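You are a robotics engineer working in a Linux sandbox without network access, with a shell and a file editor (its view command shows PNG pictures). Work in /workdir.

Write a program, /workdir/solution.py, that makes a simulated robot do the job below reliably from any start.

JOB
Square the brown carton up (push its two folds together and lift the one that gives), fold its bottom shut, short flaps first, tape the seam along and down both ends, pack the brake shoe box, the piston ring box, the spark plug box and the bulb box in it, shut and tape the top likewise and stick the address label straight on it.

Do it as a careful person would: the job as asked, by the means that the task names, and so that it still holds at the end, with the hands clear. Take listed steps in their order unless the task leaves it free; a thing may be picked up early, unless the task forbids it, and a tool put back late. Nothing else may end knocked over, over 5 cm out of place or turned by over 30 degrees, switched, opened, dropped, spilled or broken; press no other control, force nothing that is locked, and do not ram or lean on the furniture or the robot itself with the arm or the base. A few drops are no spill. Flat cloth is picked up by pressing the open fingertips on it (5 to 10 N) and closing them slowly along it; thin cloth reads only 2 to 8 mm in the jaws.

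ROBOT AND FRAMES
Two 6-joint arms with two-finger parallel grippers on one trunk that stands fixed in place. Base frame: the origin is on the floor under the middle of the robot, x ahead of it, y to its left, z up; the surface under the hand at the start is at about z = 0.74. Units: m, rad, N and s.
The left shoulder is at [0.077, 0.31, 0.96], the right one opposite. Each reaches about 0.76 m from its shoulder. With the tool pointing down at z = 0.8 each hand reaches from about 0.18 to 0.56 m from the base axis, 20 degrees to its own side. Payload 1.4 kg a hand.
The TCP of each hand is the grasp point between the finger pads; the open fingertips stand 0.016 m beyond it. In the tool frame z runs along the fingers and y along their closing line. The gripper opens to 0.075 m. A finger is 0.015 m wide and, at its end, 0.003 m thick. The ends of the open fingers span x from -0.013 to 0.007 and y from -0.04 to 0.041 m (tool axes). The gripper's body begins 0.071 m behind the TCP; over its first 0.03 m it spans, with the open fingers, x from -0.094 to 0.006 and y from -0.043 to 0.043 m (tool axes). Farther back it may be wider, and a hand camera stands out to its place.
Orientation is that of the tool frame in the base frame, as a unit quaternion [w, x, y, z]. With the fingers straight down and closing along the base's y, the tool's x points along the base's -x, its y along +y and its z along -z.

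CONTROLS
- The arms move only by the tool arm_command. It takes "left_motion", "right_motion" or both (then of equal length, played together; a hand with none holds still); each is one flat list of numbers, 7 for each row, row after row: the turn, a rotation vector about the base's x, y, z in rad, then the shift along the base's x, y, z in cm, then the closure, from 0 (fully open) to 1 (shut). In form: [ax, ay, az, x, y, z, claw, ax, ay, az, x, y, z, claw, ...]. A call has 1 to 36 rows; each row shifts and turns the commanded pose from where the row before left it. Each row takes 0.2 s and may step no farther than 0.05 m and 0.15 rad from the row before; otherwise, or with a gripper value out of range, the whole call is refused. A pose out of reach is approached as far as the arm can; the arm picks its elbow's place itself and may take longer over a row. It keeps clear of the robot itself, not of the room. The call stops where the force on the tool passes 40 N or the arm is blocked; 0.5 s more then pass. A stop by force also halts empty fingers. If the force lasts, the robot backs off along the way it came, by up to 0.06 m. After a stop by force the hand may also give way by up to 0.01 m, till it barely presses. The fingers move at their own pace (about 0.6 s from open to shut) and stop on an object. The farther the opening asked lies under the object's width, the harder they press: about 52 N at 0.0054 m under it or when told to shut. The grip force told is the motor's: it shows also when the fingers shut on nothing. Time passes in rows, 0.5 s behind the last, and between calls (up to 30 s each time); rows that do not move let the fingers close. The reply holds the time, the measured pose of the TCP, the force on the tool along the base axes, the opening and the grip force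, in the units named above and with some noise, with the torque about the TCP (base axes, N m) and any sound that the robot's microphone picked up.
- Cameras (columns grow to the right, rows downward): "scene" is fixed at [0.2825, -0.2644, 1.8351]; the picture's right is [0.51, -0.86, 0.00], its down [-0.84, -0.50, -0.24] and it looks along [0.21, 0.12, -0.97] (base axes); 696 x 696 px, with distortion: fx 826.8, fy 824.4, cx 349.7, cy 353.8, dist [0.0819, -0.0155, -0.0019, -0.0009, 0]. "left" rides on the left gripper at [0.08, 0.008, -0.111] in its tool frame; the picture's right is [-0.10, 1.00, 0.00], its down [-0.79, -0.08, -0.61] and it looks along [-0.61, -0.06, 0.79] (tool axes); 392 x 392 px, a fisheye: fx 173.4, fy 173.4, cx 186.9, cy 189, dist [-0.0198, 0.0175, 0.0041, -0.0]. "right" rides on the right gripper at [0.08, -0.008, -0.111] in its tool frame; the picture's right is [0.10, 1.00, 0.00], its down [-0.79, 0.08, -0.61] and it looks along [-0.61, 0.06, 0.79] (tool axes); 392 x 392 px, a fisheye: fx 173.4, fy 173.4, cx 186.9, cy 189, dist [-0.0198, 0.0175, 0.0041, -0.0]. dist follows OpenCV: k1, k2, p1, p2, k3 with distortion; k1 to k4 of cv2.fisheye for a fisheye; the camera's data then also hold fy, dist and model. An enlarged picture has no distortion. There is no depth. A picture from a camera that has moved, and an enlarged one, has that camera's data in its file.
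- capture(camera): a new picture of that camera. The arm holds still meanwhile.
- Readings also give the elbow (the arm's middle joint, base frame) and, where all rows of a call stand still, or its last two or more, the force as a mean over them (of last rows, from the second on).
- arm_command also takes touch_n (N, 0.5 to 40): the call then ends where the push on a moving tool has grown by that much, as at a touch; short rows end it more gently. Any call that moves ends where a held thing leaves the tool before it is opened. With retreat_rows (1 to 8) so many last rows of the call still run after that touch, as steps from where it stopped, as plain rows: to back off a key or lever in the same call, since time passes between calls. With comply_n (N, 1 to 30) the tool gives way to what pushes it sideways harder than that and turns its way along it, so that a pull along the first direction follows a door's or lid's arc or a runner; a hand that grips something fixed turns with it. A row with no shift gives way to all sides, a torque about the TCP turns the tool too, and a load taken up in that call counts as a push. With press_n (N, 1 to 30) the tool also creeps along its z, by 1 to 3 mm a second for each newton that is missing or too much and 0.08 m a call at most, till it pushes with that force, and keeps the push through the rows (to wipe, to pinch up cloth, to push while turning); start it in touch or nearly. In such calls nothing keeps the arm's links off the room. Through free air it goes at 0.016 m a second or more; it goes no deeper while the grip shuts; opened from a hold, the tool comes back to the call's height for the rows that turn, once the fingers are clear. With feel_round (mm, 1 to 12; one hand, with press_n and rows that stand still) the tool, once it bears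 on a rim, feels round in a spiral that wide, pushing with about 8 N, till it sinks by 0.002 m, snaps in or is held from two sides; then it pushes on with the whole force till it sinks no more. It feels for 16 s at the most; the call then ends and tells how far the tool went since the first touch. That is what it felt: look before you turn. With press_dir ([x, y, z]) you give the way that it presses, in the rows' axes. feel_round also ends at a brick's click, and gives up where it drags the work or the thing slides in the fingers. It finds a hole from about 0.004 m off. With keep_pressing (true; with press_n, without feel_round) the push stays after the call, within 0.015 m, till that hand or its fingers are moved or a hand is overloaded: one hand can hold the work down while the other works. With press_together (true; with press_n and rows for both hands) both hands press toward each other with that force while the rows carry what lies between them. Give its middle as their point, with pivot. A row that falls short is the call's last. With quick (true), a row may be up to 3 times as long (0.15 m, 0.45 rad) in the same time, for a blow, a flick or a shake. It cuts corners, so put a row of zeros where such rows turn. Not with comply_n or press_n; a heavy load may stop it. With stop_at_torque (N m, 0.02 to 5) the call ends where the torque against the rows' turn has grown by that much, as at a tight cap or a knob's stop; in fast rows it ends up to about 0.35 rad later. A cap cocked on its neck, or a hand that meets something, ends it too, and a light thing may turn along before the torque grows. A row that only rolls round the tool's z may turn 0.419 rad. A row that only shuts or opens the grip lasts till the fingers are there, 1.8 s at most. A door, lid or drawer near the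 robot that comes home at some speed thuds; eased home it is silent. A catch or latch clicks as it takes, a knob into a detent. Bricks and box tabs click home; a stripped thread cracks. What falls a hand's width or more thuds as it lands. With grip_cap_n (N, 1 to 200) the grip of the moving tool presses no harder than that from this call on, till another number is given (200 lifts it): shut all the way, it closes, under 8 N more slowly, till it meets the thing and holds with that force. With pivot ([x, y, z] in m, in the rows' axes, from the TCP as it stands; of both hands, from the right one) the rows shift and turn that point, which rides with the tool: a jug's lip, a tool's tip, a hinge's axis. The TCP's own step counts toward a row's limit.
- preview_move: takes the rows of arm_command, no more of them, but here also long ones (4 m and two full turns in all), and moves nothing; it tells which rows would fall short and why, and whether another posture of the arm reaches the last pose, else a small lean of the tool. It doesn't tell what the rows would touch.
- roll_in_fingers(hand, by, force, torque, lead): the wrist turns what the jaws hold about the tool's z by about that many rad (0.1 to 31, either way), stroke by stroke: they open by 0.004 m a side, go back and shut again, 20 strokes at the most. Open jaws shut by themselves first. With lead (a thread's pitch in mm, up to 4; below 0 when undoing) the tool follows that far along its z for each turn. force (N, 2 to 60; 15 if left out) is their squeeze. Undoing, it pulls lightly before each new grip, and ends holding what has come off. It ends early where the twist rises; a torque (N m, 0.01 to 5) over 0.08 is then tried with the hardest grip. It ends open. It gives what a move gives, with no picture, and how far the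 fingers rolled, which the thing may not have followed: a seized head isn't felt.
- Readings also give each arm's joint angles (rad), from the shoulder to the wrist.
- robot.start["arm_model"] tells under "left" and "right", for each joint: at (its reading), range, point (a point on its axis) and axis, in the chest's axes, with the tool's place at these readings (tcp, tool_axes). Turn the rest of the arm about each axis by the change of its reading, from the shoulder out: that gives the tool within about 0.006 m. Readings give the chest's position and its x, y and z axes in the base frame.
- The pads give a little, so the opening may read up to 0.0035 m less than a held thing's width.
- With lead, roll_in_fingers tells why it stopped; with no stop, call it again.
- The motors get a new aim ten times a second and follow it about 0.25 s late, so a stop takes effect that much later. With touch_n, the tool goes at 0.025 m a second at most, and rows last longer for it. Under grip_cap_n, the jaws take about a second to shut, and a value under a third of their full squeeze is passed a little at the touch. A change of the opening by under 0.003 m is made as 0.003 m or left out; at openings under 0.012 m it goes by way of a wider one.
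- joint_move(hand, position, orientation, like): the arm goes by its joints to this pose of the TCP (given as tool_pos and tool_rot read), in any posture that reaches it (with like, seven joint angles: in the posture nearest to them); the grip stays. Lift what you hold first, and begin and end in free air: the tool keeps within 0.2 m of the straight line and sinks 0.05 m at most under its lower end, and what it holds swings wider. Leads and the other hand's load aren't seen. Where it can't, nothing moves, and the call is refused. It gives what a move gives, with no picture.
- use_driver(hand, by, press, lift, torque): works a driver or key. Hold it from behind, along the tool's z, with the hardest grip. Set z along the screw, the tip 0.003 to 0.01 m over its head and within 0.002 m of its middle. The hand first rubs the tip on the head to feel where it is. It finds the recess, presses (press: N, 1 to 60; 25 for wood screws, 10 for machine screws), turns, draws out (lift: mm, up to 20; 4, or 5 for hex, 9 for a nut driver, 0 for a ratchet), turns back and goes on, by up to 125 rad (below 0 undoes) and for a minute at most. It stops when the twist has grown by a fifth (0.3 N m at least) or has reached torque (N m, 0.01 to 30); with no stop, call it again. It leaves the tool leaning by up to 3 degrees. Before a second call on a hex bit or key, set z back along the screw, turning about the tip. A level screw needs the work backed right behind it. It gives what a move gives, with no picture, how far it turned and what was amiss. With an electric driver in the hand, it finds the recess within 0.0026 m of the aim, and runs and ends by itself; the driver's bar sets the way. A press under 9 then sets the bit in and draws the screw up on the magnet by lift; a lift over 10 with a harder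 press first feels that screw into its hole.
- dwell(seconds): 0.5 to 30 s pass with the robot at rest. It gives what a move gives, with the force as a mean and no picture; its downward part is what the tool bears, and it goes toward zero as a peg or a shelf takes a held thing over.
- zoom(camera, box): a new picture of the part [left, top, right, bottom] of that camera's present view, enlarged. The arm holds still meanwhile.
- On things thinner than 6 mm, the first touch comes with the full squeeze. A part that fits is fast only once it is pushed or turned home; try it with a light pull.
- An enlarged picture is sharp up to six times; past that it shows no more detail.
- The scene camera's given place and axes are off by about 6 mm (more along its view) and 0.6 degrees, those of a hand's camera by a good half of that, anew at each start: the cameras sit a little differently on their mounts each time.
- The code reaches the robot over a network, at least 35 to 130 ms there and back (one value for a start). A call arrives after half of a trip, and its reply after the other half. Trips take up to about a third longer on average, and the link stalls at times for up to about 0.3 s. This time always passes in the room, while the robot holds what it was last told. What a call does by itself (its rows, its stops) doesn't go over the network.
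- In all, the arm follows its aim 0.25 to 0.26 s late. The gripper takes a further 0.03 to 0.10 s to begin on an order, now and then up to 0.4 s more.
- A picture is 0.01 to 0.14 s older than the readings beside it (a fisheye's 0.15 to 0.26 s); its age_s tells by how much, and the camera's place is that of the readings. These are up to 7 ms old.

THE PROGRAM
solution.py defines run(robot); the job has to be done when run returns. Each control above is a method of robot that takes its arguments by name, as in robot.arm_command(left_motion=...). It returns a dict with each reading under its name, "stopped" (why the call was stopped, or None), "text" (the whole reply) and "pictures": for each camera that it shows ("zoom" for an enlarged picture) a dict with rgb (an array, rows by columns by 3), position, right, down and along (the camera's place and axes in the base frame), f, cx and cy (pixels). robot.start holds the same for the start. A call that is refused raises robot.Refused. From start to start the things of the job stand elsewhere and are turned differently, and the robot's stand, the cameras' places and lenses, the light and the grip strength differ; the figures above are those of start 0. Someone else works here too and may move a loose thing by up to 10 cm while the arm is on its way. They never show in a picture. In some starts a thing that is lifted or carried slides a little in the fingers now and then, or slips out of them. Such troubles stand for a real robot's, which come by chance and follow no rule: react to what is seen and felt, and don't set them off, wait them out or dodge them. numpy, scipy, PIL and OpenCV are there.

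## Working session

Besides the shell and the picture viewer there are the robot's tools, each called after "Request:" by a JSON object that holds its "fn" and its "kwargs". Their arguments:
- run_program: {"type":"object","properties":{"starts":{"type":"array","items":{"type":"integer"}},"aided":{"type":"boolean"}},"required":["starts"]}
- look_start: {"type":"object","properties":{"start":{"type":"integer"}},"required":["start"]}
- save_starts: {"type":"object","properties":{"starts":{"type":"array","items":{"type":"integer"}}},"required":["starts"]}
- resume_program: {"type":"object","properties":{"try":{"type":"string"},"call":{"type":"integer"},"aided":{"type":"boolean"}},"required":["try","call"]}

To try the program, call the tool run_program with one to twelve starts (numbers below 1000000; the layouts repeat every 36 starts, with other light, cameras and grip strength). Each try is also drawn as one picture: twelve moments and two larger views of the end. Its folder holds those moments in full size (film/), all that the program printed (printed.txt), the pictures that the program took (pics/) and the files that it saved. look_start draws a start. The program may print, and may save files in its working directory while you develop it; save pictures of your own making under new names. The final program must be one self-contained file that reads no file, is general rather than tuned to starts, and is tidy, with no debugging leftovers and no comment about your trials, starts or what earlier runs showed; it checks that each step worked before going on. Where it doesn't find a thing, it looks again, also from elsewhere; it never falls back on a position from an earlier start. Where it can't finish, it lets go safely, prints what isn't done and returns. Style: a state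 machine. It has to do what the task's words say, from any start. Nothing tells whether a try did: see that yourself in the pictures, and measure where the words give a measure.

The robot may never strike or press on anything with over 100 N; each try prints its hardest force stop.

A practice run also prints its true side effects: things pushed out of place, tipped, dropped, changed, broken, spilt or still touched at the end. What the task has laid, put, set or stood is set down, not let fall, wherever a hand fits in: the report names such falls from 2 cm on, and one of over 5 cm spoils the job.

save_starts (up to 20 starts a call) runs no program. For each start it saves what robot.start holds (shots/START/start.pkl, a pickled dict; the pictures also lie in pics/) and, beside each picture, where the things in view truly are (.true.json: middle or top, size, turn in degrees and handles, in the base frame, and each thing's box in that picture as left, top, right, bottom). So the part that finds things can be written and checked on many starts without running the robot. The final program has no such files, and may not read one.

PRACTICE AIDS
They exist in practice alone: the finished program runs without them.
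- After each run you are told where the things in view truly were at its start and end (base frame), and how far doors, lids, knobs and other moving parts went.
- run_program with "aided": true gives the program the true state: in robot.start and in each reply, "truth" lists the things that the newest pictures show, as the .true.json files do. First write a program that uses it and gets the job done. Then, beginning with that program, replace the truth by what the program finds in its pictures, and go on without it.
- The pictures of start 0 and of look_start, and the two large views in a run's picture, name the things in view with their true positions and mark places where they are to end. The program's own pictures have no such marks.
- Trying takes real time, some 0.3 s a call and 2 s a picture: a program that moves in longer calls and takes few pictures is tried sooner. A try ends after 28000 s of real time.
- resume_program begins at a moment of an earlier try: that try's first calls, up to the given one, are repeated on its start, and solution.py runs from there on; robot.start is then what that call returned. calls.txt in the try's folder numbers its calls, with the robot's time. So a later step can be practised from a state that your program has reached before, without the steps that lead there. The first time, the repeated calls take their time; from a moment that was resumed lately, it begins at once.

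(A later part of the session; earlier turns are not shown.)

```bash
cd /workdir && sed -n 481,960p job.py
```

```text
        view = self.eye.view()
        found = self.eye.overview(view)
        self.carton = found.pop('carton', None) or self.seek('carton', lambda view: self.eye.carton_anywhere(view, Tube(ZERO, 0, 2)))
        found['label'] = found.get('label') or self.seek('label', self.eye.label, view)
        self.things = {**found, 'feeder': feeder(found['label'])}
        self.things['gun'] = self.seek('tape gun', self.eye.gun, view)
        return 'clear'

    def clear(self):
        """Makes room for the carton, and brings each item to where it can be taken for packing."""
        for _ in range(12):
            self.park()
            self.locate(ITEMS)
            amiss = [name for name in ITEMS if not self.ready(name, self.things)]
            if not amiss:
                return 'stand' if abs(self.carton.angle - 90) <= SQUARE_ENOUGH else 'square'
            self.shelve(min(amiss, key=lambda name: norm(self.things[name].centre - self.left.base)))
        raise Trouble('the items cannot be put in order')

    def bring_near(self):
        """Drags the flat carton to where both hands get at its folds with ease."""
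        def merit(tube):
            aims = zip(beside_folds(tube, SQUEEZE_LEANS[0]), squeeze(tube, tube.angle, 0, SQUEEZE_LEANS[0]), squeeze(tube, 60, 0, (58, 0)))
            return min(ease(hand, [*its, its[1].by(0.025 * hand.side * tube.a)], self.others()) for hand, its in zip(self.hands, aims))

        def way(tube):
            return [dragging(hand, [tube.moved(tube.c + k * (goal.c - tube.c), tube.yaw + k * (goal.yaw - tube.yaw))
                                    for k in np.linspace(0, 1, 4)], self.others()) for hand in self.hands]

        for _ in range(3):
            goal = max((self.carton.moved((max(x, self.eye.edges[0] + 0.08), y), -3)
                        for x, y in product((0.37, 0.4, 0.43), (-0.19, -0.16, -0.13, -0.1))),
                       key=lambda tube: merit(tube) - 0.8 * norm(tube.c - vec(0.42, -0.17, TABLE)))
            if self.carton.angle > 8 or self.carton.c[0] > 0.335 and merit(self.carton) > min(0.95, merit(goal) - 0.1):
                return
            paths = way(self.approach(lambda tube: [aims[0].by(0.04 * Z) for aims in way(tube)]))
            self.arms.move(*([aims[0].but(push=ZERO), aims[0]] for aims in paths), speed=0.05)
            self.guesses = [goal]
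            self.arms.move(*([aim.but(push=aim.push + 3 * unit(aim.point - last.point)) for last, aim in zip(aims, aims[1:])]
                             for aims in paths), speed=0.06)
            self.arms.move(*([aims[-1], aims[-1].but(push=ZERO), aims[-1].by(0.05 * Z, push=ZERO)] for aims in paths))
            self.look()

    def open_up(self, tube, leans):
        """Pushes the right fold against a fingertip at the left one and lifts it; tells whether the carton has opened."""
        arms, first = self.arms, max(6, tube.angle)

        def press(*steps, **options):
            pairs = [squeeze(tube, angle, force, leans) for angle, force in steps]
            arms.move(*map(list, zip(*pairs)), **{'speed': 0.04, **options})
            return norm(self.left.point() - self.right.point())

        left, right = squeeze(tube, tube.angle, 0, leans)
        arms.move(left.by(0.015 * Z, push=ZERO), right.by(0.015 * Z - 0.022 * tube.a, push=ZERO))
        arms.settle(*self.hands)
        arms.move(left, right.by(-0.022 * tube.a), speed=0.03, hold=1)
        arms.go(self.right, right.but(push=right.push + 5 * tube.a), speed=0.025)
        press((tube.angle, 9), speed=0.025, hold=1)
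        if tube.angle > 25:
            return True
        before = press((first, 9), hold=1)
        press((first, 15), hold=2)
        press((first, 23), hold=2)
        press((first + 16, 18), speed=0.02)
        if before - press((first + 28, 10), hold=1) > 0.009 and norm(self.left.point() - left.point) < 0.018:
            return True
        press((first + 20, 8), (tube.angle, 6), (tube.angle, 0))
        arms.move(left.by(0.02 * Z, push=ZERO), right.by(0.02 * Z - 0.02 * tube.a, push=ZERO), speed=0.05)
        return False

    def square(self):
        """Opens the carton between two fingertips, carries it to its place and bends it on till it stays open."""
        if abs(self.look().angle - 90) <= SQUARE_ENOUGH:
            return 'stand'
        self.bring_near()
        arms, leans = self.arms, SQUEEZE_LEANS[self.setbacks % len(SQUEEZE_LEANS)]
        goal = Tube((np.clip(self.eye.edges[0] + 0.12, 0.44, 0.47), -0.2), 0, 70)
        tube = self.approach(lambda tube: beside_folds(tube, leans))
        tube = tube.moved(tube.c + 0.005 * tube.a, tube.yaw)
        if not self.open_up(tube, leans):
            raise Trouble('the carton does not open')
        left, right = squeeze(tube, 60, 8, (58, 0))
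        left_end, right_end = squeeze(goal, 60, 8, (58, 0))
        self.guesses = [Tube(tube.c, tube.yaw, 50), goal, Tube(goal.c, 0, 10), Tube(goal.c, 0, 120)]
        arms.move(left, right, speed=0.06, rate=20)
        arms.move([aim.by(0.012 * Z, push=aim.push * (1, 1, 0) + 2 * Z) for aim in (left, left_end)] + [left_end],
                  [right.by(0.012 * Z), right_end.by(0.012 * Z), right_end], speed=0.06, rate=20)

        arms.go(self.right, *(bend(goal, angle, 2.5, down) for angle, down in ((75, 2), (90, 3), (105, 4), (115, 5))),
                speed=0.06, rate=25)
        arms.go(self.right, bend(goal, 115, 1, 6))
        arms.go(self.left, left_end.by(0.01 * goal.a + 0.005 * Z, push=ZERO), left_end.by(0.16 * goal.a + 0.1 * Z, push=ZERO))
        arms.go(self.right, bend(goal, 135, 1, 8), speed=0.04)
        arms.wait(CREASE_SETS)
        arms.go(self.right, *(bend(goal, angle, 0, down) for angle, down in ((130, 3), (115, 2), (100, 1), (82, 0))),
                speed=0.05, rate=25)
        arms.shift(self.right, 0.08 * Z - 0.03 * goal.a)
        self.carton, self.guesses = Tube(goal.c + 0.01 * goal.a, 0, 90), []
        if abs(self.look().angle - 90) > SQUARE_ENOUGH:
            raise Trouble('the carton does not stay square')
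        return 'clear'

    def roll(self, tube, box, far_end):
        """Stands a lying carton up by its near upper flap."""
        arms, hand = self.arms, self.left

        def before(tube, way):
            return roll_up(tube, box, far_end, *way)[0].by(-0.06 * tube.f, grip=closure(0.04))

        def merit(way):
            aims = [before(tube, way)] + roll_up(tube, box, far_end, *way)
            apart = hand.apart(np.array([hand.angles(aim) for aim in aims]), self.right.q).min()
            return min(ease(hand, aims), apart / 0.06 - 0.7, 0.6) - 3 * way[1] - abs(way[0] - 40) / 200

        arms.travel(self.right, resting(self.right)[2], self.obstacles())
        way, self.guesses = max(product((30, 40, 50, 60), (0, 0.03, 0.05)), key=merit), [box]
        tube = self.approach(lambda tube: (before(tube, way), None))
        aims = roll_up(tube, box, far_end, *way)
        self.take_flap(hand, aims[0].but(grip=closure(0.04)))
        arms.go(hand, *aims[1:], speed=0.08, rate=25)
        self.carton, self.guesses = box, [tube]
        if norm(hand.point(ZERO) - aims[-1].point) > 0.018:
            arms.go(hand, aims[-1].by(0.045 * Z), aims[-1], speed=0.06)
        arms.grip(hand, closure(0.03))
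        arms.shift(hand, 0.02 * Z - 0.05 * hand.aim.R[:, 2])
        if not isinstance(self.look(), Box):
            raise Trouble('the carton has fallen back')

    def stand(self):
        if isinstance(self.carton, Tube):
            if abs(self.carton.angle - 90) > SQUARE_ENOUGH:
                return 'square'
            self.roll(self.carton, Box(*self.work_pose(False), UPSIDE_DOWN), WALL / 2 + FLAP)
        return 'short_flaps'

    def short_flaps(self):
        """Both hands fold the short flaps in at once, so that their pushes cancel."""
        arms = self.arms

        def both(box, angle, off=0.0, up=0.0):
            return [fold_short(box, hand.name, angle).by(off * hand.side * box.a + up * Z) for hand in self.hands]

        self.fetch()
        first = min(self.carton.angle['left'], self.carton.angle['right'], 60)
        box = self.approach(lambda box: both(box, first, 0.03, 0.04))
        arms.move(*(aim.but(push=ZERO) for aim in both(box, first, 0.015)))
        arms.learn(*self.hands)
        arms.move(*(aim.but(push=ZERO) for aim in both(box, first)), speed=0.04)
        for angle in (15, 30, 50, 70, 90, 108) + ((122,) if not self.packed else ()):
            if angle > first:
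                arms.move(*both(box, angle), speed=0.05)
                arms.learn(*self.hands)
        arms.wait(CREASE_SETS)
        for hand in self.hands:
            hand.trim = 0 * hand.trim
        arms.move(*([fold_short(box, hand.name, angle).by(up * Z, push=ZERO) for angle, up in ((95, 0), (70, 0.015), (60, 0.07))]
                    for hand in self.hands), speed=0.08)
        box.angle.update(left=70, right=70)
        box = self.look()
        if min(box.angle['left'], box.angle['right']) < 45:
            raise Trouble('a short flap has sprung back')
        return 'long_flaps'

    def fold_near(self):
        """The right hand keeps the short flaps down till the near flap covers them, and then takes that flap over."""
        arms, left, right = self.arms, self.left, self.right
        bare = self.carton.angle['near'] < 35

        def before(box):
            aim = pinch(box, 'near', box.angle['near'])
            return aim.by(-0.06 * aim.R[:, 2])

        def rolled(angle):
            return pinch(box, 'near', angle).but(grip=SHUT, push=-3 * Z, twist=0.6 * spring('near', angle) * box.a)

        box = self.approach(lambda box: (before(box), bar(box).by(0.07 * Z) if bare else None))
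        self.take_flap(left, pinch(box, 'near', box.angle['near']))
        if bare:
            arms.go(right, bar(box).but(push=-2 * Z), speed=0.04)
            arms.go(left, *(rolled(angle) for angle in (15, 35, 55) if angle > box.angle['near']), rate=25)
            arms.go(right, right.aim.by(0.08 * Z, push=ZERO))
        box.angle.update(near=72, left=90, right=90)
        arms.go(left, rolled(72), rate=25)
        arms.travel(right, shove_near(box, 72).by(0.04 * Z, push=ZERO), self.obstacles())
        arms.go(right, shove_near(box, 72), speed=0.04)
        arms.go(left, left.aim.by(0.004 * Z, push=ZERO, twist=ZERO, grip=closure(0.016)), hold=2)
        arms.shift(left, -0.07 * left.aim.R[:, 2])
        arms.go(right, shove_near(box, 90).but(push=-18 * Z), speed=0.04)
        if right.point()[2] > box.rim + 0.016:
            raise Trouble('the near flap does not go down')
        box.angle.update(near=90)

    def fold_far(self):
        """The left hand draws the far flap down, while the right one keeps the carton from following."""
        arms, left, right, box = self.arms, self.left, self.right, self.carton
        press, landed = right.aim, right.point()
        beyond = hook_far(box, min(box.angle['far'], 0)).by(0.035 * box.f, push=ZERO)
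        arms.travel(left, beyond.by(0.05 * Z), self.obstacles(), beyond)
        for angle in (12, 22, 32, 45, 60, 75):
            hook = hook_far(box, angle)
            hook.push = hook.push * (angle > box.angle['far'])
            press = press.by(0.6 * (landed - right.point()) * (1, 1, 0))
            arms.move(hook, press.but(push=press.push - hook.push * (1, 1, 0)), speed=0.05)
            left.trim = left.trim * (0.4 if angle > 40 else 1)
            arms.learn(left, gain=0.6)
        left.trim = 0 * left.trim
        box.angle.update(far=90)
        arms.move(hold_seam(box), press.but(point=landed), speed=0.04)
        astray = abs((left.point() - box.c - right.point() + landed) @ box.f)
        arms.go(right, right.aim.by(0.05 * Z, push=ZERO))
        if astray > 0.028 or left.point()[2] > box.rim + 0.016:
            raise Trouble('the left hand does not hold both long flaps down')

    def long_flaps(self):
        if self.carton.angle['near'] > 70:
            self.carton.angle = {side: min(angle, SPRUNG_OPEN[side]) for side, angle in self.carton.angle.items()}
            self.look()
        self.fetch()
        self.fold_near()
        self.fold_far()
        self.park(self.right)
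        return 'tape'

    def roll_along(self, path, push):
        """Presses the roller on and rolls it; tells how often the tape ripped, and how early the roller touched."""
        arms, hand, hold = self.arms, self.right, self.left.aim
        away, first = -unit(push), path[0]
        arms.go(hand, first.by(0.035 * away), first.by(0.022 * away), speed=0.08)
        arms.learn(hand)
        before = arms.rips
        arms.go(hand, first.by(-0.02 * away), speed=0.04)
        early = (hand.point(first.at) - first.point) @ away
        for aim in path:
            arms.move(hold.but(push=hold.push - push * (0.55, 0.55, 0)), aim.by(early * away, push=push), speed=0.04)
            if arms.rips == before and norm(aim.point - first.point) > 0.06:
                break
        arms.move(hold, [hand.aim.but(push=ZERO), hand.aim.by(0.035 * away, push=ZERO)], speed=0.08)
        print('  rips',arms.rips-before,'early %.3f'%early,gs(arms) if 'red tape gun' in arms.T else '')
        self.check_held(hand, 'tape gun', np.mean(HANDLE_SECTION))
        return arms.rips - before, early

    def lay_tape(self, path, push, enough):
        """Tape comes off the roll only on the seam, so the roller tries further aside till it is heard all the way."""
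        def beside(aside):
            return [aim.by(aside * self.carton.f) for aim in path]

        for aside in self.aside + SIDE_STEPS:
            rips, early = self.roll_along(beside(aside), push)
            if rips:
                break
        else:
            raise Trouble('the tape does not take')
        self.aside = aside
        for nudged in (aside + 0.006, aside - 0.006):
            if rips < enough:
                rips, early = self.roll_along(beside(nudged), push)
                self.aside = nudged if rips >= enough else aside
        return early

    def stroke(self):
        """Tapes up the right end, and along the seam to past its middle."""
        arms, hand, box = self.arms, self.right, self.carton
        wall = -OUTSIDE[1] / 2 - ROLLER_RADIUS
        arms.travel(hand, roller(box, wall - 0.04, -0.066, -60), self.obstacles())
        wall -= self.lay_tape([roller(box, wall, height, -60).by(0.002 * box.f) for height in np.linspace(-0.066, 0, 8)],
                              7 * box.a, 3)
        arms.go(hand, roller(box, wall - 0.025, 0.045, -50), speed=0.08, rate=25)
        self.lay_tape([roller(box, wall + along, ROLLER_RADIUS, -40).by(-0.005 * box.f) for along in np.linspace(0.03, 0.165, 8)],
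                      -7 * Z, 5)
        arms.go(hand, roller(box, 0.022, 0.064, -40), roller(box, -0.19, 0.064, -40))

    def tape(self):
        """One stroke of the gun, while the left hand holds the lid."""
        arms, left = self.arms, self.left
        if left.aim.push[2] == 0:
            if max(self.eye.taped(self.view, self.carton)) < 0.4:
                return 'long_flaps'
            hold = hold_seam(self.approach(lambda box: (hold_seam(box).by(0.03 * Z), None)))
            arms.go(left, hold.but(push=ZERO), hold, speed=0.08)
        hold = left.aim
        self.carton = self.glance() or self.carton
        self.take_gun()
        self.stroke()
        self.lay_gun(GUN_REST, TAPE_GRIP)
        arms.go(left, hold.but(push=ZERO), hold.by(0.05 * Z, push=ZERO))
        box = self.look()
        here, beyond = self.eye.taped(self.view, box) > 0.85
        if not here:
            raise Trouble('the tape is not on the seam')
        self.strokes += 1
        return 'turn' if not beyond else 'gun_back' if self.packed else 'tip'

    def gun_back(self):
        for _ in range(5):
            gun = self.things['gun'] = self.seek('tape gun', self.eye.gun)
            if norm(gun.centre - self.gun_home.centre) < 0.025 and norm(rotvec(gun.R @ self.gun_home.R.T)) < 0.2:
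                return 'label'
            self.carry_gun(self.gun_home)
            self.park(self.right)
        raise Trouble('the tape gun is not back in its place')

    def turn_to(self, xy, yaw):
        """Turns and shifts the shut carton between the hands."""
        arms = self.arms
        for _ in range(6):
            turn = wrap(yaw - self.carton.yaw + 60) - 60
            if abs(turn) < 5 and norm(self.carton.c[:2] - xy) < 0.018:
                self.carton = self.carton.moved(self.carton.c, wrap(self.carton.yaw, 180))
                return
            plan = []

            def beside(aim, height):
                return aim.by(height * Z - 0.025 * unit(aim.push), push=ZERO)

            def above(box):
                plan[:] = turning(self.hands, box, xy, wrap(yaw - box.yaw + 60) - 60, self.others())
                if plan[0] < -0.1:
                    raise Trouble('the corners of the carton are out of reach')
                return beside(plan[1][0], 0.045), beside(plan[2][0], 0.045)

            self.approach(above)
            _, left, right, there = plan
            arms.move(beside(left[0], 0), beside(right[0], 0), speed=0.08)
            arms.move(left[0], right[0], speed=0.04)
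            self.guesses = [there]
            arms.move(left[1:], right[1:], speed=0.07, rate=25, hold=1)
            self.carton, self.guesses = there, [self.carton]
            arms.move(*([beside(aims[-1], 0), beside(aims[-1], 0.045)] for aims in (left, right)), speed=0.08)
            self.look()
        raise Trouble('the carton does not turn')

    def tipping_spot(self):
        x = np.clip(self.eye.edges[0] + 0.1, 0.41, 0.45)
        return self.spot(x, np.interp(x, (0.42, 0.45), (-0.11, -0.09)))

    def turn(self):
        """Brings the other end of the seam to the right."""
        xy, yaw = self.work_pose(True) if self.packed else (self.tipping_spot(), 5)
        self.turn_to(xy, 180 + yaw)
        return 'tape'

    def tip(self):
        """Tips the carton forward on to a long wall, its open end toward the robot."""
        arms = self.arms
        if isinstance(self.carton, Tube):
            return 'right_up'
        self.turn_to(self.tipping_spot(), 5)
        forward = min(0.065, 0.48 - self.carton.c[0])

        def beside(box, out, up):
            return [tipping(hand, box, forward)[0].by(out * hand.side * box.a - 0.02 * box.f + up * Z) for hand in self.hands]

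        box = self.approach(lambda box: beside(box, 0.04, 0.02))
        arms.move(*beside(box, 0.02, 0))
        arms.learn(*self.hands)
        paths = {hand: tipping(hand, box, forward) for hand in self.hands}
        arms.move(*(aims[0].by(0.012 * hand.side * box.a) for hand, aims in paths.items()), speed=0.04)
        held = [[aim.by(0.002 * hand.side * box.a, push=0.3 * Z - 5 * hand.side * box.a) for aim in aims]
                for hand, aims in paths.items()]
        arms.move(*(aims[0] for aims in held), speed=0.03)
        self.guesses = [Tube(box.c + forward * box.f, box.yaw, 90, shut=True)]
        arms.move(*(aims[1:] for aims in held), speed=0.05, rate=25)
        self.carton, self.guesses = self.guesses[0], [box]
        arms.move(*([aims[-1], aims[-1].by(0.025 * hand.side * box.a + 0.02 * Z)] for hand, aims in paths.items()), speed=0.05)
        for hand in self.hands:
            hand.trim = 0 * hand.trim
        if not isinstance(self.look(), Tube):
            raise Trouble('the carton has not tipped')
        return 'right_up'

    def right_up(self):
        if isinstance(self.carton, Tube):
            self.roll(self.carton, Box(*self.work_pose(True), UPRIGHT), OUTSIDE[2] / 2)
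        return 'pack'

    def pack(self):
        """Two items side by side, and the light ones on top of them."""
        hand, names = self.left, [name for name in ITEMS if name not in self.packed]
        if not names:
            return 'short_flaps'
        name = names[0]
        self.look()
        self.fetch()
        box = self.carton
        if name not in self.things and self.eye.inside(self.view, name, box):
            self.packed[name] = 0, 0, TABLE
            return 'pack'
        self.locate(names)

        def choose(item):
            rated = self.packing_grasps(name, {**self.things, name: item})
            if not rated:
                raise Trouble('the %s cannot be taken as it lies' % name)
            return max(rated, key=lambda pair: pair[0] + 3 * min(0.3, room(pair[1])[0])
                       + 0.4 * min(0.7, ease(hand, [pair[1].pick, pair[1].pick.by(0.06 * Z)], box.blocks())))[1]

        def room(grasp):
            return max((ease(hand, entry(grasp, self.carton, along, 0, TABLE + 2 * CARD), self.carton.blocks()), along)
                       for along in (-0.01, -0.02, -0.03, -0.04, -0.05))

        if not self.packing_grasps(name, self.things):
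            self.shelve(name)
            return 'pack'
        grasp = self.pick(hand, name, choose)
        box = self.carton = self.glance() or self.carton
        along = room(grasp)[1]
        row = -0.037 if len(self.packed) % 2 == 0 else 0.037
        below = [place for place in self.packed.values() if place[0] == row]
        along, under = below[0][1:] if below else (along, TABLE + 2 * CARD)
        over, *down, aim = entry(grasp, box, along, row, under)
        self.arms.travel(hand, over, self.obstacles(), speed=0.15)
        self.check_held(hand, name, grasp.width)
        self.arms.learn(hand)
        self.arms.go(hand, *down, speed=0.08)
        height = self.set_down(hand, name, grasp, aim)
        self.packed[name] = row, along, under + height + grasp.size[2]
        self.arms.go(hand, *(step.but(grip=hand.aim.grip) for step in down[::-1] + [over]), speed=0.1)
        return 'pack'

    def label(self):
        """The left hand lays the label on the lid, and lets go of it once the right hand has pressed it on."""
        arms, left, right = self.arms, self.left, self.right
        self.look()
        home, grip = self.take_label()
        hover = lay_label(label_place(self.carton), grip)[0]
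        arms.travel(left, hover.by(0.035 * Z), self.obstacles(), speed=0.15)
        arms.go(left, hover, speed=0.04)
        arms.settle(left)
        self.carton = self.glance() or self.carton
        way = left.R @ grip.T @ rot(Y, LABEL_DROOP)
        hanging = Block(left.point() + (LABEL_FREE - LABEL[0] / 2) * way[:, 0], LABEL, way)
        seen = self.eye.label_near(self.view, hanging)
        print('  hanging',seen and mm(seen.centre-hanging.centre),seen and '%.0f'%(place_of(seen)[2]-place_of(hanging)[2]))
        if not seen and self.eye.label_near(self.eye.view(around=home.centre), home):
            self.released(left)
            raise Trouble('the label is still on its feeder')
        place, seen = label_place(self.carton), seen or hanging
        back = rot(Z, place_of(hanging)[2] - place_of(seen)[2])
        aims = [aim.but(point=place.centre + back @ (aim.point - place.centre + hanging.centre - seen.centre), R=back @ aim.R)
                for aim in lay_label(place, grip)]
        arms.go(left, *aims[:2], speed=0.04)
        arms.learn(left)
        self.released(left)
        self.things['label'], self.state = place, 'smooth'
        arms.go(left, *aims[2:], speed=0.04, hold=1)
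        arms.travel(right, dab(place, 0.04).by(0.03 * Z), self.obstacles())
        arms.go(right, *dabbing(place, 0.04), dab(place, 0.04).by(0.012 * Z), *dabbing(place, 0.01), speed=0.06, hold=2)
        left.trim = 0 * left.trim
        arms.go(left, aims[-1].by(0.003 * Z, grip=closure(0.009)), hold=3)
        arms.go(left, left.aim.by(-0.035 * place.R[:, 0]), left.aim.by(-0.07 * place.R[:, 0] + 0.04 * Z), speed=0.04)
        arms.go(right, right.aim.by(0.03 * Z, push=ZERO))
        return 'smooth'

    def smooth(self):
        """Strokes the label from its middle outward while the left hand holds the carton."""
        arms, place = self.arms, label_place(self.carton)
        hold = hold_corner(self.carton)
        arms.travel(self.left, hold.by(0.03 * Z, push=ZERO), self.obstacles())
        arms.go(self.left, hold.but(push=ZERO), hold, speed=0.08)
        arms.travel(self.right, dab(place, 0).by(0.02 * Z), self.obstacles())
        arms.go(self.right, *dabbing(place, -0.038), dab(place, -0.038).by(0.012 * Z), speed=0.06)
        for across, end in product((0, 0.025, -0.025), (-0.048, 0.048)):
            push = np.sign(end) * 3 * place.R[:, 0] - 6 * Z
            arms.go(self.right, *dabbing(place, -end / 5, across), dab(place, end, across, push), dab(place, end, across, -5 * Z),
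                    dab(place, end, across).by(0.012 * Z), speed=0.06)
        arms.move(*([hand.aim.but(push=ZERO), hand.aim.by(0.05 * Z, push=ZERO)] for hand in self.hands))
        place = label_place(self.look())
        seen = self.eye.label_near(self.view, place)
        if not seen or abs(wrap(place_of(seen)[2] - place_of(place)[2], 90)) > 8:
            print('Not done: the label is not straight on the carton.')
        return None


def run(robot):
    arms = Arms(robot)
    Job(arms, Eye(arms)).run()
```

```bash
cd /workdir && cat plan.py
```

```text
from arm import *
from itertools import islice, product

# --------------------------------------------------------------------------
# The things
# --------------------------------------------------------------------------
LONG, SHORT, WALL = 0.24, 0.17, 0.1014      # the carton between its creases
CARD, FLAP = 0.0035, 0.086
FLAT, FOLD_HEIGHT = 4, 0.0094               # the most degrees of a flat carton, and where its raised fold then is
OUTSIDE = vec(SHORT + 2 * CARD, LONG + 2 * CARD, WALL + 2 * CARD)
UPRIGHT, UPSIDE_DOWN = TABLE + CARD + WALL, TABLE + FLAP + WALL     # heights of the upper creases
SIDES = ('left', 'right', 'near', 'far')
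ITEMS = {'brake shoe box': vec(0.115, 0.055, 0.036), 'piston ring box': vec(0.058, 0.056, 0.020),
         'spark plug box': vec(0.085, 0.026, 0.024), 'bulb box': vec(0.075, 0.040, 0.038)}
LABEL, FEEDER = vec(0.114, 0.076, 0.0), vec(0.118, 0.12, 0.075)
LABEL_FREE = 0.098                          # of its length stands out of the pinch
GUN = vec(0.307, 0.125, 0.058)              # lying on its side, x from the handle to the roller
HANDLE, ROLLER = vec(-0.056, -0.0175, -0.002), vec(0.142, -0.052, 0.0)
HUB = vec(0.037, 0.008, 0.025)
PLATE = np.array([(x, y, -0.028) for x, y in ((-0.039, -0.037), (-0.039, 0.021), (0.07, 0.021), (0.145, -0.045), (0.145, -0.056))])
HANDLE_SECTION, ROLLER_RADIUS, HUB_RADIUS, ROLL_RADIUS = (0.023, 0.032), 0.012, 0.037, 0.055


class Tube:
    """The carton lying on a long wall, flat or opened; f runs through it, away from the robot."""

    def __init__(self, xy, yaw, angle, shut=False):
        self.c, self.yaw, self.angle = vec(xy[0], xy[1], TABLE), yaw, angle
        self.shut = shut              # at its far end
        self.f, self.a, _ = rot(Z, yaw).T

    def moved(self, xy, yaw):
        return Tube(xy, yaw, self.angle, self.shut)

    def bent(self, angle):
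        """At another angle, with its middle where it was."""
        return Tube(self.c + SHORT / 2 * (cos(angle) - cos(self.angle)) * self.a, self.yaw, angle, self.shut)

    def stop(self):
        """The fold that stays on the table."""
        return self.c + (LONG / 2 + 0.001) * self.a

    def fold(self, angle, length=SHORT + 0.004):
        """The fold that rises."""
        return self.c - LONG / 2 * self.a + length * (sin(angle) * Z - cos(angle) * self.a)

    def blocks(self):
        rising = self.fold(self.angle, SHORT + CARD * sin(self.angle))
        folds = [self.stop(), self.fold(0, 0), rising, rising + LONG * self.a]
        cut = FLAP * self.shut
        walls = [Block((p + q) / 2 + CARD / 2 * Z - cut / 2 * self.f, (WALL + 2 * flap - cut, CARD, norm(q - p)),
                       frame(q - p, self.f))
                 for p, q, flap in zip(folds, folds[1:] + folds[:1], (FLAP, FLAP - 0.004) * 2)]
        bottom = Block(np.mean(folds, axis=0) + WALL / 2 * self.f, (CARD, LONG, SHORT), rot(Z, self.yaw))
        return walls + [bottom] * self.shut


class Box:
    """The carton standing; f is its forward axis, a runs along the seam to the left."""

    def __init__(self, xy, yaw, rim, angle=None):
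        self.c, self.yaw, self.rim = vec(xy[0], xy[1], rim), yaw, rim
        self.R = rot(Z, yaw)
        self.f, self.a, _ = self.R.T
        self.angle = dict(angle or dict.fromkeys(SIDES, 0.0))     # of the upper flaps, inward

    def moved(self, xy, yaw):
        return Box(xy, yaw, self.rim, self.angle)

    def out(self, side):
        return {'left': self.a, 'right': -self.a, 'near': -self.f, 'far': self.f}[side]

    def crease(self, side):
        if side in ('near', 'far'):
            return self.c + SHORT / 2 * self.out(side)
        return self.c + LONG / 2 * self.out(side) - 0.004 * Z

    def axes(self, side, angle):
        """The way a flap runs from its crease, and its outward normal."""
        out = self.out(side)
        return cos(angle) * Z - sin(angle) * out, cos(angle) * out + sin(angle) * Z

    def on(self, side, angle, reach, off=0.0):
        along, normal = self.axes(side, angle)
        return self.crease(side) + reach * along + (CARD + off) * normal

    def blocks(self):
        blocks = []
        for side, angle in self.angle.items():
            out, crease = self.out(side), self.crease(side)
            across, width = np.cross(Z, out), LONG if side in ('near', 'far') else SHORT
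            along, normal = self.axes(side, angle)
            height = crease[2] - TABLE
            blocks += [Block(crease + CARD / 2 * out - height / 2 * Z, (CARD, width, height),
                             np.column_stack([out, across, Z])),
                       Block(self.on(side, angle, FLAP / 2, -CARD / 2), (CARD, width, FLAP),
                             np.column_stack([normal, across, along]))]
        return blocks + [Block(self.c - WALL * Z, (SHORT, LONG, CARD), self.R)] * (self.rim < UPSIDE_DOWN)


def lying(xy, yaw, size, under=TABLE):
    return Block(vec(xy[0], xy[1], under + size[2] / 2), size, rot(Z, yaw))


# --------------------------------------------------------------------------
# How the hands go about each step
# --------------------------------------------------------------------------
def resting(hand):
    """Places for an idle hand, farther and farther out of the way."""
    return [Aim(vec(x, y * hand.side, 1.0), tool(azimuth * hand.side, tilt), hand.aim.grip) for x, y, azimuth, tilt
            in ((0.22, 0.5, 50, 30), (0.13, 0.57, 75, 30), (0.06, 0.7, 90, 50), (-0.12, 0.66, 116, 50))]


def postures(hand, middle, blocks, seed):
    """Poses as unlike as can be from which the hand's camera sees a point, in a handy order."""
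    ways = np.random.default_rng(seed).uniform((0.28, -0.1, 0.88, -90, 0, -100), (0.56, 0.3, 1.0, 90, 65, 100), (2500, 6))
    p, R = ways[:, :3] * (1, hand.side, 1), np.array([tool(*way[3:]) for way in ways])
    q, sight = hand.solve(p, R), middle - p + 0.11 * R[..., 2]
    seen = (sight * (R @ (-0.3, 0, 0.95))).sum(1) > 0.9 * np.linalg.norm(sight, axis=1)
    q = q[seen & (scores(hand, p, R) > 0.9) & (hand.gaps(q, blocks, 0.075) > 0.04)]
    chosen, order = [q[0]], [hand.q]
    while len(chosen) < 9:
        chosen.append(q[np.argmax(np.linalg.norm(q[:, None] - chosen, axis=-1).min(1))])
    while chosen:
        order.append(chosen.pop(np.argmin([norm(angles - order[-1]) for angles in chosen])))
    return [hand.aim_at(angles, OPEN) for angles in order[1:]]


def slanted(toward, forward, x):
    """Fingers down, leaning by (direction, degrees) two ways."""
    return frame(-Z + sum(np.tan(np.radians(lean)) * way for way, lean in (toward, forward)), x)


def from_side(side, lean, flip=1):
    """Fingers down, leaning in from a side; the camera is on that side unless flipped."""
    return frame(-cos(lean) * Z - sin(lean) * side, flip * (cos(lean) * side - sin(lean) * Z))


def dragging(hand, tubes, blocks):
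    """The aims by which a hand's fingertips take the flat carton with them through these poses."""
    ways = []
    for forward, tilt in product((-0.09, -0.035, 0.035), (10, 25, 40)):
        points = [tube.c + (0.14 * hand.side - 0.06) * tube.a + forward * tube.f + 0.012 * Z for tube in tubes]
        aims = [Aim(point, tool(bearing(point - hand.base), tilt), SHUT, push=-9 * Z) for point in points]
        ways.append((min(ease(hand, aims + [aims[0].by(0.04 * Z)], blocks), 0.9) - 2 * abs(forward) - tilt / 200, aims))
    return max(ways, key=lambda way: way[0])[1]


def squeeze(tube, angle, force, leans):
    """The edges of two fingertips press the folds toward each other.

    A flat carton gives only if both bear at half the height of a fold, so the hands lean by as much
    as brings their leading edges there when their trailing edges stand on the table."""
    stop, fold = tube.stop(), tube.fold(angle)
    width = (FOLD_HEIGHT - 0.0075 * sin(11)) / sin(leans[1]) - 0.0055 if leans[1] else 0.0
    return (Aim(stop + 0.003 * tube.a, slanted((-tube.a, leans[0]), (tube.f, 6), -tube.f), SHUT,
                push=-0.88 * force * tube.a - (2 + force / 7) * Z),
            Aim(fold + (CARD if tube.angle < FLAT else -0.002) * Z, slanted((tube.a, leans[1]), (tube.f, 11), -tube.f),
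                closure(width), force * unit(stop - fold) - 1.5 * Z * (angle < FLAT), TIP + (width / 2 + 0.003) * Y))


def beside_folds(tube, leans):
    return [aim.by(0.02 * side * tube.a + 0.06 * Z) for aim, side in zip(squeeze(tube, tube.angle, 0, leans), (1, -1))]


def bend(tube, angle, sideways, down):
    """The back of the right hand's finger bears on the risen fold."""
    lean = np.interp(angle, (60, 90, 115), (0, -24, -46))
    corner = tube.fold(angle) - 0.003 * (sin(angle) * tube.a + cos(angle) * Z)
    return Aim(corner, slanted((tube.a, lean), (tube.f, 11), -tube.f), SHUT, sideways * tube.a - down * Z,
               vec(-0.002, 0.0045, 0.005))


def roll_up(tube, box, far_end, slant, along):
    """The left hand holds the near upper flap of a lying carton and rolls it over its far edge."""
    half = OUTSIDE[0] / 2
    edge, crease = vec(far_end, 0, -half), vec(-WALL / 2, 0, half - CARD / 2)
    held = vec(0.016 - FLAP, along, 0)
    grip = frame(heading(-slant), -heading(-slant - 90))
    first, last = tube.c + far_end * tube.f, box.c * (1, 1, 0) + TABLE * Z - half * box.f
    aims, late = [], far_end < FLAP
    for pitch, share, lift, lead in ((0, 0, 0, 0), (10, 0.1, 4, 8), (22, 0.5, 8, 10), (34, 0.9, 6, 12), (45, 1, 0, 12),
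                                     (57, 1, -4, 10), (70, 1, -4, 2), (80, 1, -2, -4), (90, 1, 0, -8)):
        share = min(1, pitch / 70) if late else share
        R = rot(Z, tube.yaw + share * (box.yaw - tube.yaw)) @ rot(Y, pitch)
        flap = R @ rot(Y, lead)
        point = first + share * (last - first) + lift / 1000 * Z + R @ (crease - edge) + flap @ held
        aims.append(Aim(point, flap @ rot(Y, 12 * (pitch == 0)) @ grip, SHUT, at=ZERO))
    return aims


def spring(side, angle):
    """The moment with which a crease resists."""
    return (0.15 + 0.25 * np.radians(angle)) * (1.4 if side in ('near', 'far') else 1)


def push_flap(box, side, angle, R, width, reach=0.064, share=1.0, at=TIP):
    return Aim(box.on(side, angle, reach, 0.003), R, closure(width), at=at,
               push=-share * spring(side, angle) / reach * box.axes(side, angle)[1])


def fold_short(box, side, angle):
    """The left hand's open fingertips keep the carton from turning; the right hand's are shut."""
    def planned(*values):
        return np.interp(angle, (0, 30, 60, 90, 120), values)

    share = planned(1, 1, 0.9, 0.7, 0.6)
    if side == 'left':
        return push_flap(box, side, angle, from_side(box.a, planned(52, 48, 42, 33, 26)), 0.06, share=share)
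    R = (rot(box.a, -planned(38, 36, 30, 18, 15)) @ from_side(-box.a, planned(45, 43, 38, 22, 12))
         @ rot(Z, planned(35, 40, 45, 38, 20)))
    return push_flap(box, side, angle, R, 0.0, share=share)


def pinch(box, side, angle, aside=0.1, slant=63, reach=0.05, flip=1):
    """A hand holds a long flap; unless told otherwise, from the left by its left end."""
    along = box.axes(side, angle)[0]
    return Aim(box.on(side, angle, reach, -CARD / 2) + aside * box.a,
               frame(-cos(slant) * along - sin(slant) * box.a, flip * (cos(slant) * box.a - sin(slant) * along)),
               closure(0.04), at=ZERO)


def towing(hands, box, xy, turn, blocks):
    """The hand that can best draw the open carton to a place or half way there, its aims, and where the carton gets to."""
    choices = []
    for share, hand, side in product((1, 0.5), hands, ('near', 'far')):
        boxes = [box.moved(box.c[:2] + k * (xy - box.c[:2]), box.yaw + k * turn) for k in np.linspace(0, share, 4)]
        own = 2 * SIDES.index(side) + 1
        for aside, slant, flip in product((0, 0.05, 0.1), (10, 30, 48, 63), (1, -1)):
            aims = [pinch(there, side, box.angle[side], hand.side * aside, hand.side * slant, 0.064, flip) for there in boxes]
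            merit = min(ease(hand, [aims[i], aims[i].by(-0.05 * aims[i].R[:, 2])],
                             blocks + boxes[i].blocks()[:own] + boxes[i].blocks()[own + 1:]) for i in (0, -1))
            choices.append((min(merit, 0.5) + 0.3 * share - aside + merit / 50, hand, aims, boxes[-1]))
    merit, *choice = max(choices, key=lambda choice: choice[0])
    if merit < 0.15:
        raise Trouble('the carton is out of reach')
    return choice


def bar(box):
    """The slope of the right hand's fingers lies across both short flaps."""
    return Aim(box.c + 0.012 * box.a + 0.035 * box.f - 0.003 * Z, rot(Z, -5) @ from_side(-box.a, 44, -1), SHUT,
               at=vec(-0.045, 0, -0.018))


def shove_near(box, angle):
    return push_flap(box, 'near', angle, from_side(-box.f, 35), 0.05, 0.06, 0.6).by(-0.03 * box.a)


def hook_far(box, angle):
    """The left hand's outer finger draws the far flap down; while the crease is stiff, it leans on the flap's very edge."""
    def planned(*values):
        return np.interp(angle, (0, 12, 22, 32, 45, 60, 70), values)

    width = planned(0.075, 0.063, 0.053, 0.045, 0.045, 0.045, 0.045)
    R = rot(box.a, -planned(12, 20, 27, 30, 18, 7, 0)) @ from_side(box.a, planned(46, 48, 50, 52, 50, 45, 41))
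    aim = push_flap(box, 'far', angle, R, width, planned(0.074, 0.076, 0.076, 0.075, 0.07, 0.061, 0.056),
                    planned(1.2, 1.2, 1.25, 1.25, 1.15, 1, 0.9), vec(-0.002, width / 2, 0.016))
    return aim.by(0.078 * box.a - 0.002 * box.axes('far', angle)[1])


def hold_seam(box):
    """The left hand has a fingertip on each long flap."""
    return Aim(box.c + 0.072 * box.a + (CARD + 0.002) * Z, from_side(box.a, 37), closure(0.052), push=-16 * Z)


def gun_grip(lean, aside, flip):
    """The tool's axes in the gun's."""
    return rot(X, aside) @ frame(sin(lean) * X - cos(lean) * Z, flip * X)


TAPE_GRIP = gun_grip(18, -5, 1)
CARRY_GRIPS = ([gun_grip(lean, aside, -1) for lean, aside in ((10, 0), (20, 0), (30, 0), (30, -10), (40, -10))]
               + [gun_grip(lean, aside, 1) for lean, aside in product((10, -5, -20, 25), (0, -10, 10))])
GUN_REST = lying(vec(0.37, -0.53, 0) - rot(Z, 42) @ HANDLE, 42, GUN)
GUN_POSES = ((0, 0, 0.029), (-90, -21, 0.049), (180, -4, 0.027), (90, -7, 0.047))    # roll, pitch and height at rest
GUN_HALF_OVER = (-100, -18, 0.054)                                                  # from where it sinks on to its back
GUN_BALLS = ((vec(0.037, 0.008, 0), 0.058), (ROLLER, 0.025), (vec(0.1, -0.03, 0), 0.03), (vec(-0.13, -0.018, 0), 0.016))


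def gun_at(xy, yaw, pose):
    roll, pitch, height = pose
    return Block(vec(xy[0], xy[1], TABLE + height), GUN, rot(Z, yaw) @ rot(Y, pitch) @ rot(X, roll))


def reel(gun, radius=ROLL_RADIUS, low=-HUB[2]):
    """The roll of tape, or its hub, as a star of blocks."""
    size = 2 * radius * cos(11.25), 2 * radius * sin(11.25), HUB[2] - low
    return [Block(gun.centre + gun.R @ (HUB - size[2] / 2 * Z), size, gun.R @ rot(Z, angle)) for angle in np.arange(0, 180, 22.5)]


def roll_of(gun):
    return min((pose[0] for pose in GUN_POSES), key=lambda roll: norm(rot(X, roll)[2] - gun.R[2]))


def on_handle(gun, grip):
    return Aim(gun.centre + gun.R @ HANDLE, gun.R @ grip, closure(0.06), at=ZERO)


def poking(hand, gun, blocks):
    """The fingertips push a gun that stands on an edge over on to its side, or draw one that lies flat nearer."""
    hub, side = gun.centre + gun.R @ (*HUB[:2], 0), gun.R[:, 2]
    if abs(roll_of(gun)) == 90:
        path = [(hub + out * side + up * Z, ZERO) for out, up in ((0.06, 0.1), (0.06, 0.03), (-0.022, 0.03), (-0.022, 0.1))]
    else:
        way = (GUN_REST.centre - gun.centre) * (1, 1, 0)
        way, top = min(norm(way), 0.15) * unit(way), hub + GUN[2] / 2 * Z
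        path = [(top + 0.05 * Z, ZERO), (top, ZERO), (top, -8 * Z), (top + way, 6 * unit(way) - 8 * Z), (top + way, -8 * Z),
                (top + way, ZERO), (top + way + 0.05 * Z, ZERO)]
    ways = [[Aim(point, tool(bearing(hub - hand.base), tilt, roll), SHUT, push) for point, push in path]
            for tilt, roll in product((10, 30, 45, 60), (0, 30, -30, 60, -60, 90, -90))]
    merits = [min(ease(hand, aims, blocks), ease(hand, aims[:2], reel(gun)) + 0.5 * (len(aims) > 4), 0.8) for aims in ways]
    if max(merits) < 0:
        raise Trouble('the tape gun is out of reach')
    return ways[np.argmax(merits)]


def roller(box, along, height, lean, push=ZERO):
    """The gun's roller is at a place on the line of the seam, the height counted from the lid."""
    x, y = -cos(48 - lean) * box.a - sin(48 - lean) * Z, cos(48 - lean) * Z - sin(48 - lean) * box.a
    return Aim(box.c + along * box.a + (CARD + height) * Z, np.column_stack([x, y, np.cross(x, y)]) @ TAPE_GRIP,
               SHUT, push, TAPE_GRIP.T @ (ROLLER - HANDLE))


def straddle(hand, boxes, corner, blocks):
    """The ways in which the open fingers can straddle an upright edge of the carton in each of its poses."""
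    choices = []
    for flip, lean in product((1, -1), (0, 10, 20, 30)):
        aims = []
        for box in boxes:
            out, edge = unit(box.R @ corner), box.R @ (corner * OUTSIDE / 2)
            point = box.c + edge - 0.022 * out + (CARD - 0.024) * Z
            slope, across = np.tan(np.radians(lean)) * unit((point - hand.base) * (1, 1, 0)), np.cross(Z, out)
            aims.append(Aim(point, frame(slope - 0.5 * across * (slope @ across) - Z, flip * out), closure(0.06),
                            push=-3.5 * unit(edge)))
        merit = min(ease(hand, [aims[i], aims[i].by(0.04 * Z - 0.02 * unit(aims[i].push))], blocks + [
            Block(boxes[i].c - 0.06 * Z, (SHORT - 0.03, LONG - 0.03, 0.1), boxes[i].R)]) for i in (0, -1))
        choices.append((min(merit, ease(hand, aims), 0.8) - lean / 150, aims, np.array([hand.angles(aim) for aim in aims])))
    return choices


def turning(hands, box, xy, turn, blocks):
    """The aims by which both hands carry two opposite corners through as much of a turn as they can."""
    choices = []
    for step, side in product({min(abs(turn), most) for most in (85, 70, 55, 40, 25, 14)}, (1, -1)):
        there = xy if step == abs(turn) else vec(min(xy[0], 0.425), -0.11)
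        boxes = [box.moved(box.c[:2] + k * (there - box.c[:2]), box.yaw + k * step * np.sign(turn))
                 for k in np.linspace(0, 1, 5)]
        corner = vec(side, 1, 0)
        corner *= np.sign(boxes[2].R @ (corner * OUTSIDE) @ heading(125))
        merit, left, right = max(
            ((min(one[0], two[0], hands[0].apart(one[2], two[2]).min() / 0.06 - 0.7) + (one[0] + two[0]) / 50, one[1], two[1])
             for one, two in product(*(straddle(hand, boxes, hand.side * corner, blocks) for hand in hands))),
            key=lambda choice: choice[0])
        choices.append((min(merit, 0.3) + 0.02 * merit + (step + 30 * (step == abs(turn))) / 1000,
                        merit, left, right, boxes[-1]))
    return max(choices, key=lambda choice: choice[0])[1:]


def tipping(hand, box, forward):
    """A hand has a pad on an end wall and its other finger on the near wall while the carton tips forward."""
    out, inset, rise, height = hand.side * box.a, 0.04, 0.025, 0.127
    first = box.c * (1, 1, 0) + (inset - OUTSIDE[0] / 2) * box.f
    last = box.c * (1, 1, 0) + forward * box.f
    aims = []
    for share in np.linspace(0, 1, 7):
        tipped = rot(box.a, 90 * share)
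        lever = tipped @ ((inset - OUTSIDE[0]) * box.f + height * Z)
        y = tipped @ unit(np.sqrt(0.075 ** 2 - inset ** 2 - rise ** 2) * out + inset * box.f - rise * Z)
        pitch = 50 + 36 * share
        z = cos(pitch) * box.f - sin(pitch) * Z
        z = unit(z - out * (z @ y) / (out @ y))
        point = first + share * (last - first) + (TABLE + lever[2] + 0.004 * sin(180 * share)) * Z
        aims.append(Aim(point + OUTSIDE[1] / 2 * out - 0.0375 * y, frame(z, hand.side * np.cross(y, z)), OPEN))
    return aims


SKEWS = (0, 8, -8, 18, -18, 28, -28, 40, -40, 50, -50)      # that the jaws take out as they close


class Grasp:
    """A way to hold an item from above, told in axes that lie level with x along the jaws' slot."""

    def __init__(self, item, quarter, skew, tilt, lean, along):
        self.size = item.size[[1, 0, 2]] if quarter % 2 else item.size
        length, self.width, height = self.size
        self.R = rot(X, lean) @ tool(0, tilt)
        self.grip = closure(self.width / cos(skew) + 0.028)
        lowest = 0.004 + opening(self.grip) / 2 * abs(sin(lean)) + 0.005 * sin(tilt)
        self.offset = vec(along * length, 0, max(lowest, height - 0.028) + 0.016 * cos(tilt))
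        self.yaw = bearing(item.R[:, 0]) + 90 * quarter
        self.pick = self.at(item.centre, self.yaw, item.centre[2] - height / 2)
        self.pick.R = rot(Z, skew) @ self.pick.R
        self.fits = (self.width / cos(skew) + 0.015 * abs(sin(skew)) < 0.063
                     and lowest + self.width / 2 * abs(sin(lean)) < height - 0.01)
        self.cost = abs(skew) / 80 + abs(lean) / 60 + abs(along) + (tilt / 70) ** 2

    def at(self, xy, yaw, under):
        """The hand's aim with the item standing at a place."""
        return Aim(vec(xy[0], xy[1], under) + rot(Z, yaw) @ self.offset, rot(Z, yaw) @ self.R, self.grip, at=ZERO)

    def balls(self):
        radius = norm(self.size[1:]) / 2
        return np.array([[*(self.R.T @ (vec(x, 0, self.size[2] / 2) - self.offset)), radius]
                         for x in vec(-0.4, 0, 0.4) * self.size[0]])


def grasps(hand, item, blocks, tilts, skews=SKEWS[:7], leans=(0,), alongs=(0,)):
    """The grasps that the hand can reach, the best first, each with its merit."""
    every = [Grasp(item, *way) for way in product(range(4), skews, tilts, leans, alongs)
             if item.size[1 - way[0] % 2] < 0.06]
    every = [grasp for grasp in every if grasp.fits]
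    if not every:
        return []
    p, R = np.array([grasp.pick.point for grasp in every]), np.array([grasp.pick.R for grasp in every])
    width = opening(every[0].grip)
    merits = np.minimum(scores(hand, p, R, blocks, width, TABLE - 0.012), scores(hand, p + 0.07 * Z, R))
    rated = [(min(merit, 0.7) - grasp.cost, grasp) for merit, grasp in zip(merits, every) if merit > 0.2]
    return sorted(rated, key=lambda pair: -pair[0])


def entry(grasp, box, along, row, under):
    """The way of a held item from above the flaps down into the carton."""
    low = grasp.at(box.c + along * box.a + row * box.f, box.yaw - 90, under).but(grip=SHUT)
    top = box.rim + FLAP - under
    return [low.by(up * Z - inward * row * box.f, R=rot(box.f, -raised) @ low.R)
            for up, inward, raised in ((top + 0.04, 0.7, 22), (top - 0.03, 0.7, 8), (top - 0.09, 0.6, 0), (0.045, 0, 0), (0, 0, 0))]


def label_grip(skew, flip):
    """The tool's axes in those of the label's pinched end."""
    return rot(Z, skew) @ frame(X, flip * Y)


def peeling(label, pitch, grip):
    """The left hand comes to the end of the label that stands out from the feeder, pinches it and lifts it."""
    way = label.R[:, 0]
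    pinch = Aim(label.centre - (LABEL_FREE - LABEL[0] / 2) * way, label.R @ rot(Y, pitch) @ grip, closure(0.024))
    return [pinch.by(0.004 * Z - 0.035 * way), pinch] + [
        pinch.by(ahead * way + up * Z, grip=SHUT) for ahead, up in ((0.002, 0.02), (0.01, 0.045), (0.02, 0.11))]


def label_place(box):
    """The label's place on the near half of the lid, with x to the right."""
    return Block(box.c - 0.042 * box.f + CARD * Z, LABEL, box.R @ rot(Z, -90))


def lay_label(place, grip):
    """The way down on which the label's free end lands first and the rest follows it, kept straight."""
    way = place.R[:, 0]
    return [Aim(place.centre + (LABEL[0] / 2 - np.sqrt(LABEL_FREE ** 2 - min(height, 0.045) ** 2)) * way + height * Z,
                place.R @ rot(Y, pitch) @ grip, SHUT) for height, pitch in
            ((0.08, 14), (0.065, 14), (0.045, 14), (0.03, 17), (0.015, 22), (0.005, 27))]


def hold_corner(box):
    """The left hand bears on the lid beside the label."""
    return Aim(box.c + 0.105 * box.a + 0.06 * box.f + (CARD + 0.002) * Z, from_side(box.a, 45), closure(0.02), push=-10 * Z)


def dab(place, along, across=0.0, push=ZERO):
    """The right hand's shut fingertips are on the label."""
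    return Aim(place.centre + place.R @ (along, across, 0), place.R @ slanted((-X, 22), (Y, 10), -Y), SHUT, push)


def dabbing(place, along, across=0.0):
    aim = dab(place, along, across)
    return [aim.by(0.012 * Z), aim, aim.but(push=-7 * Z)]
```

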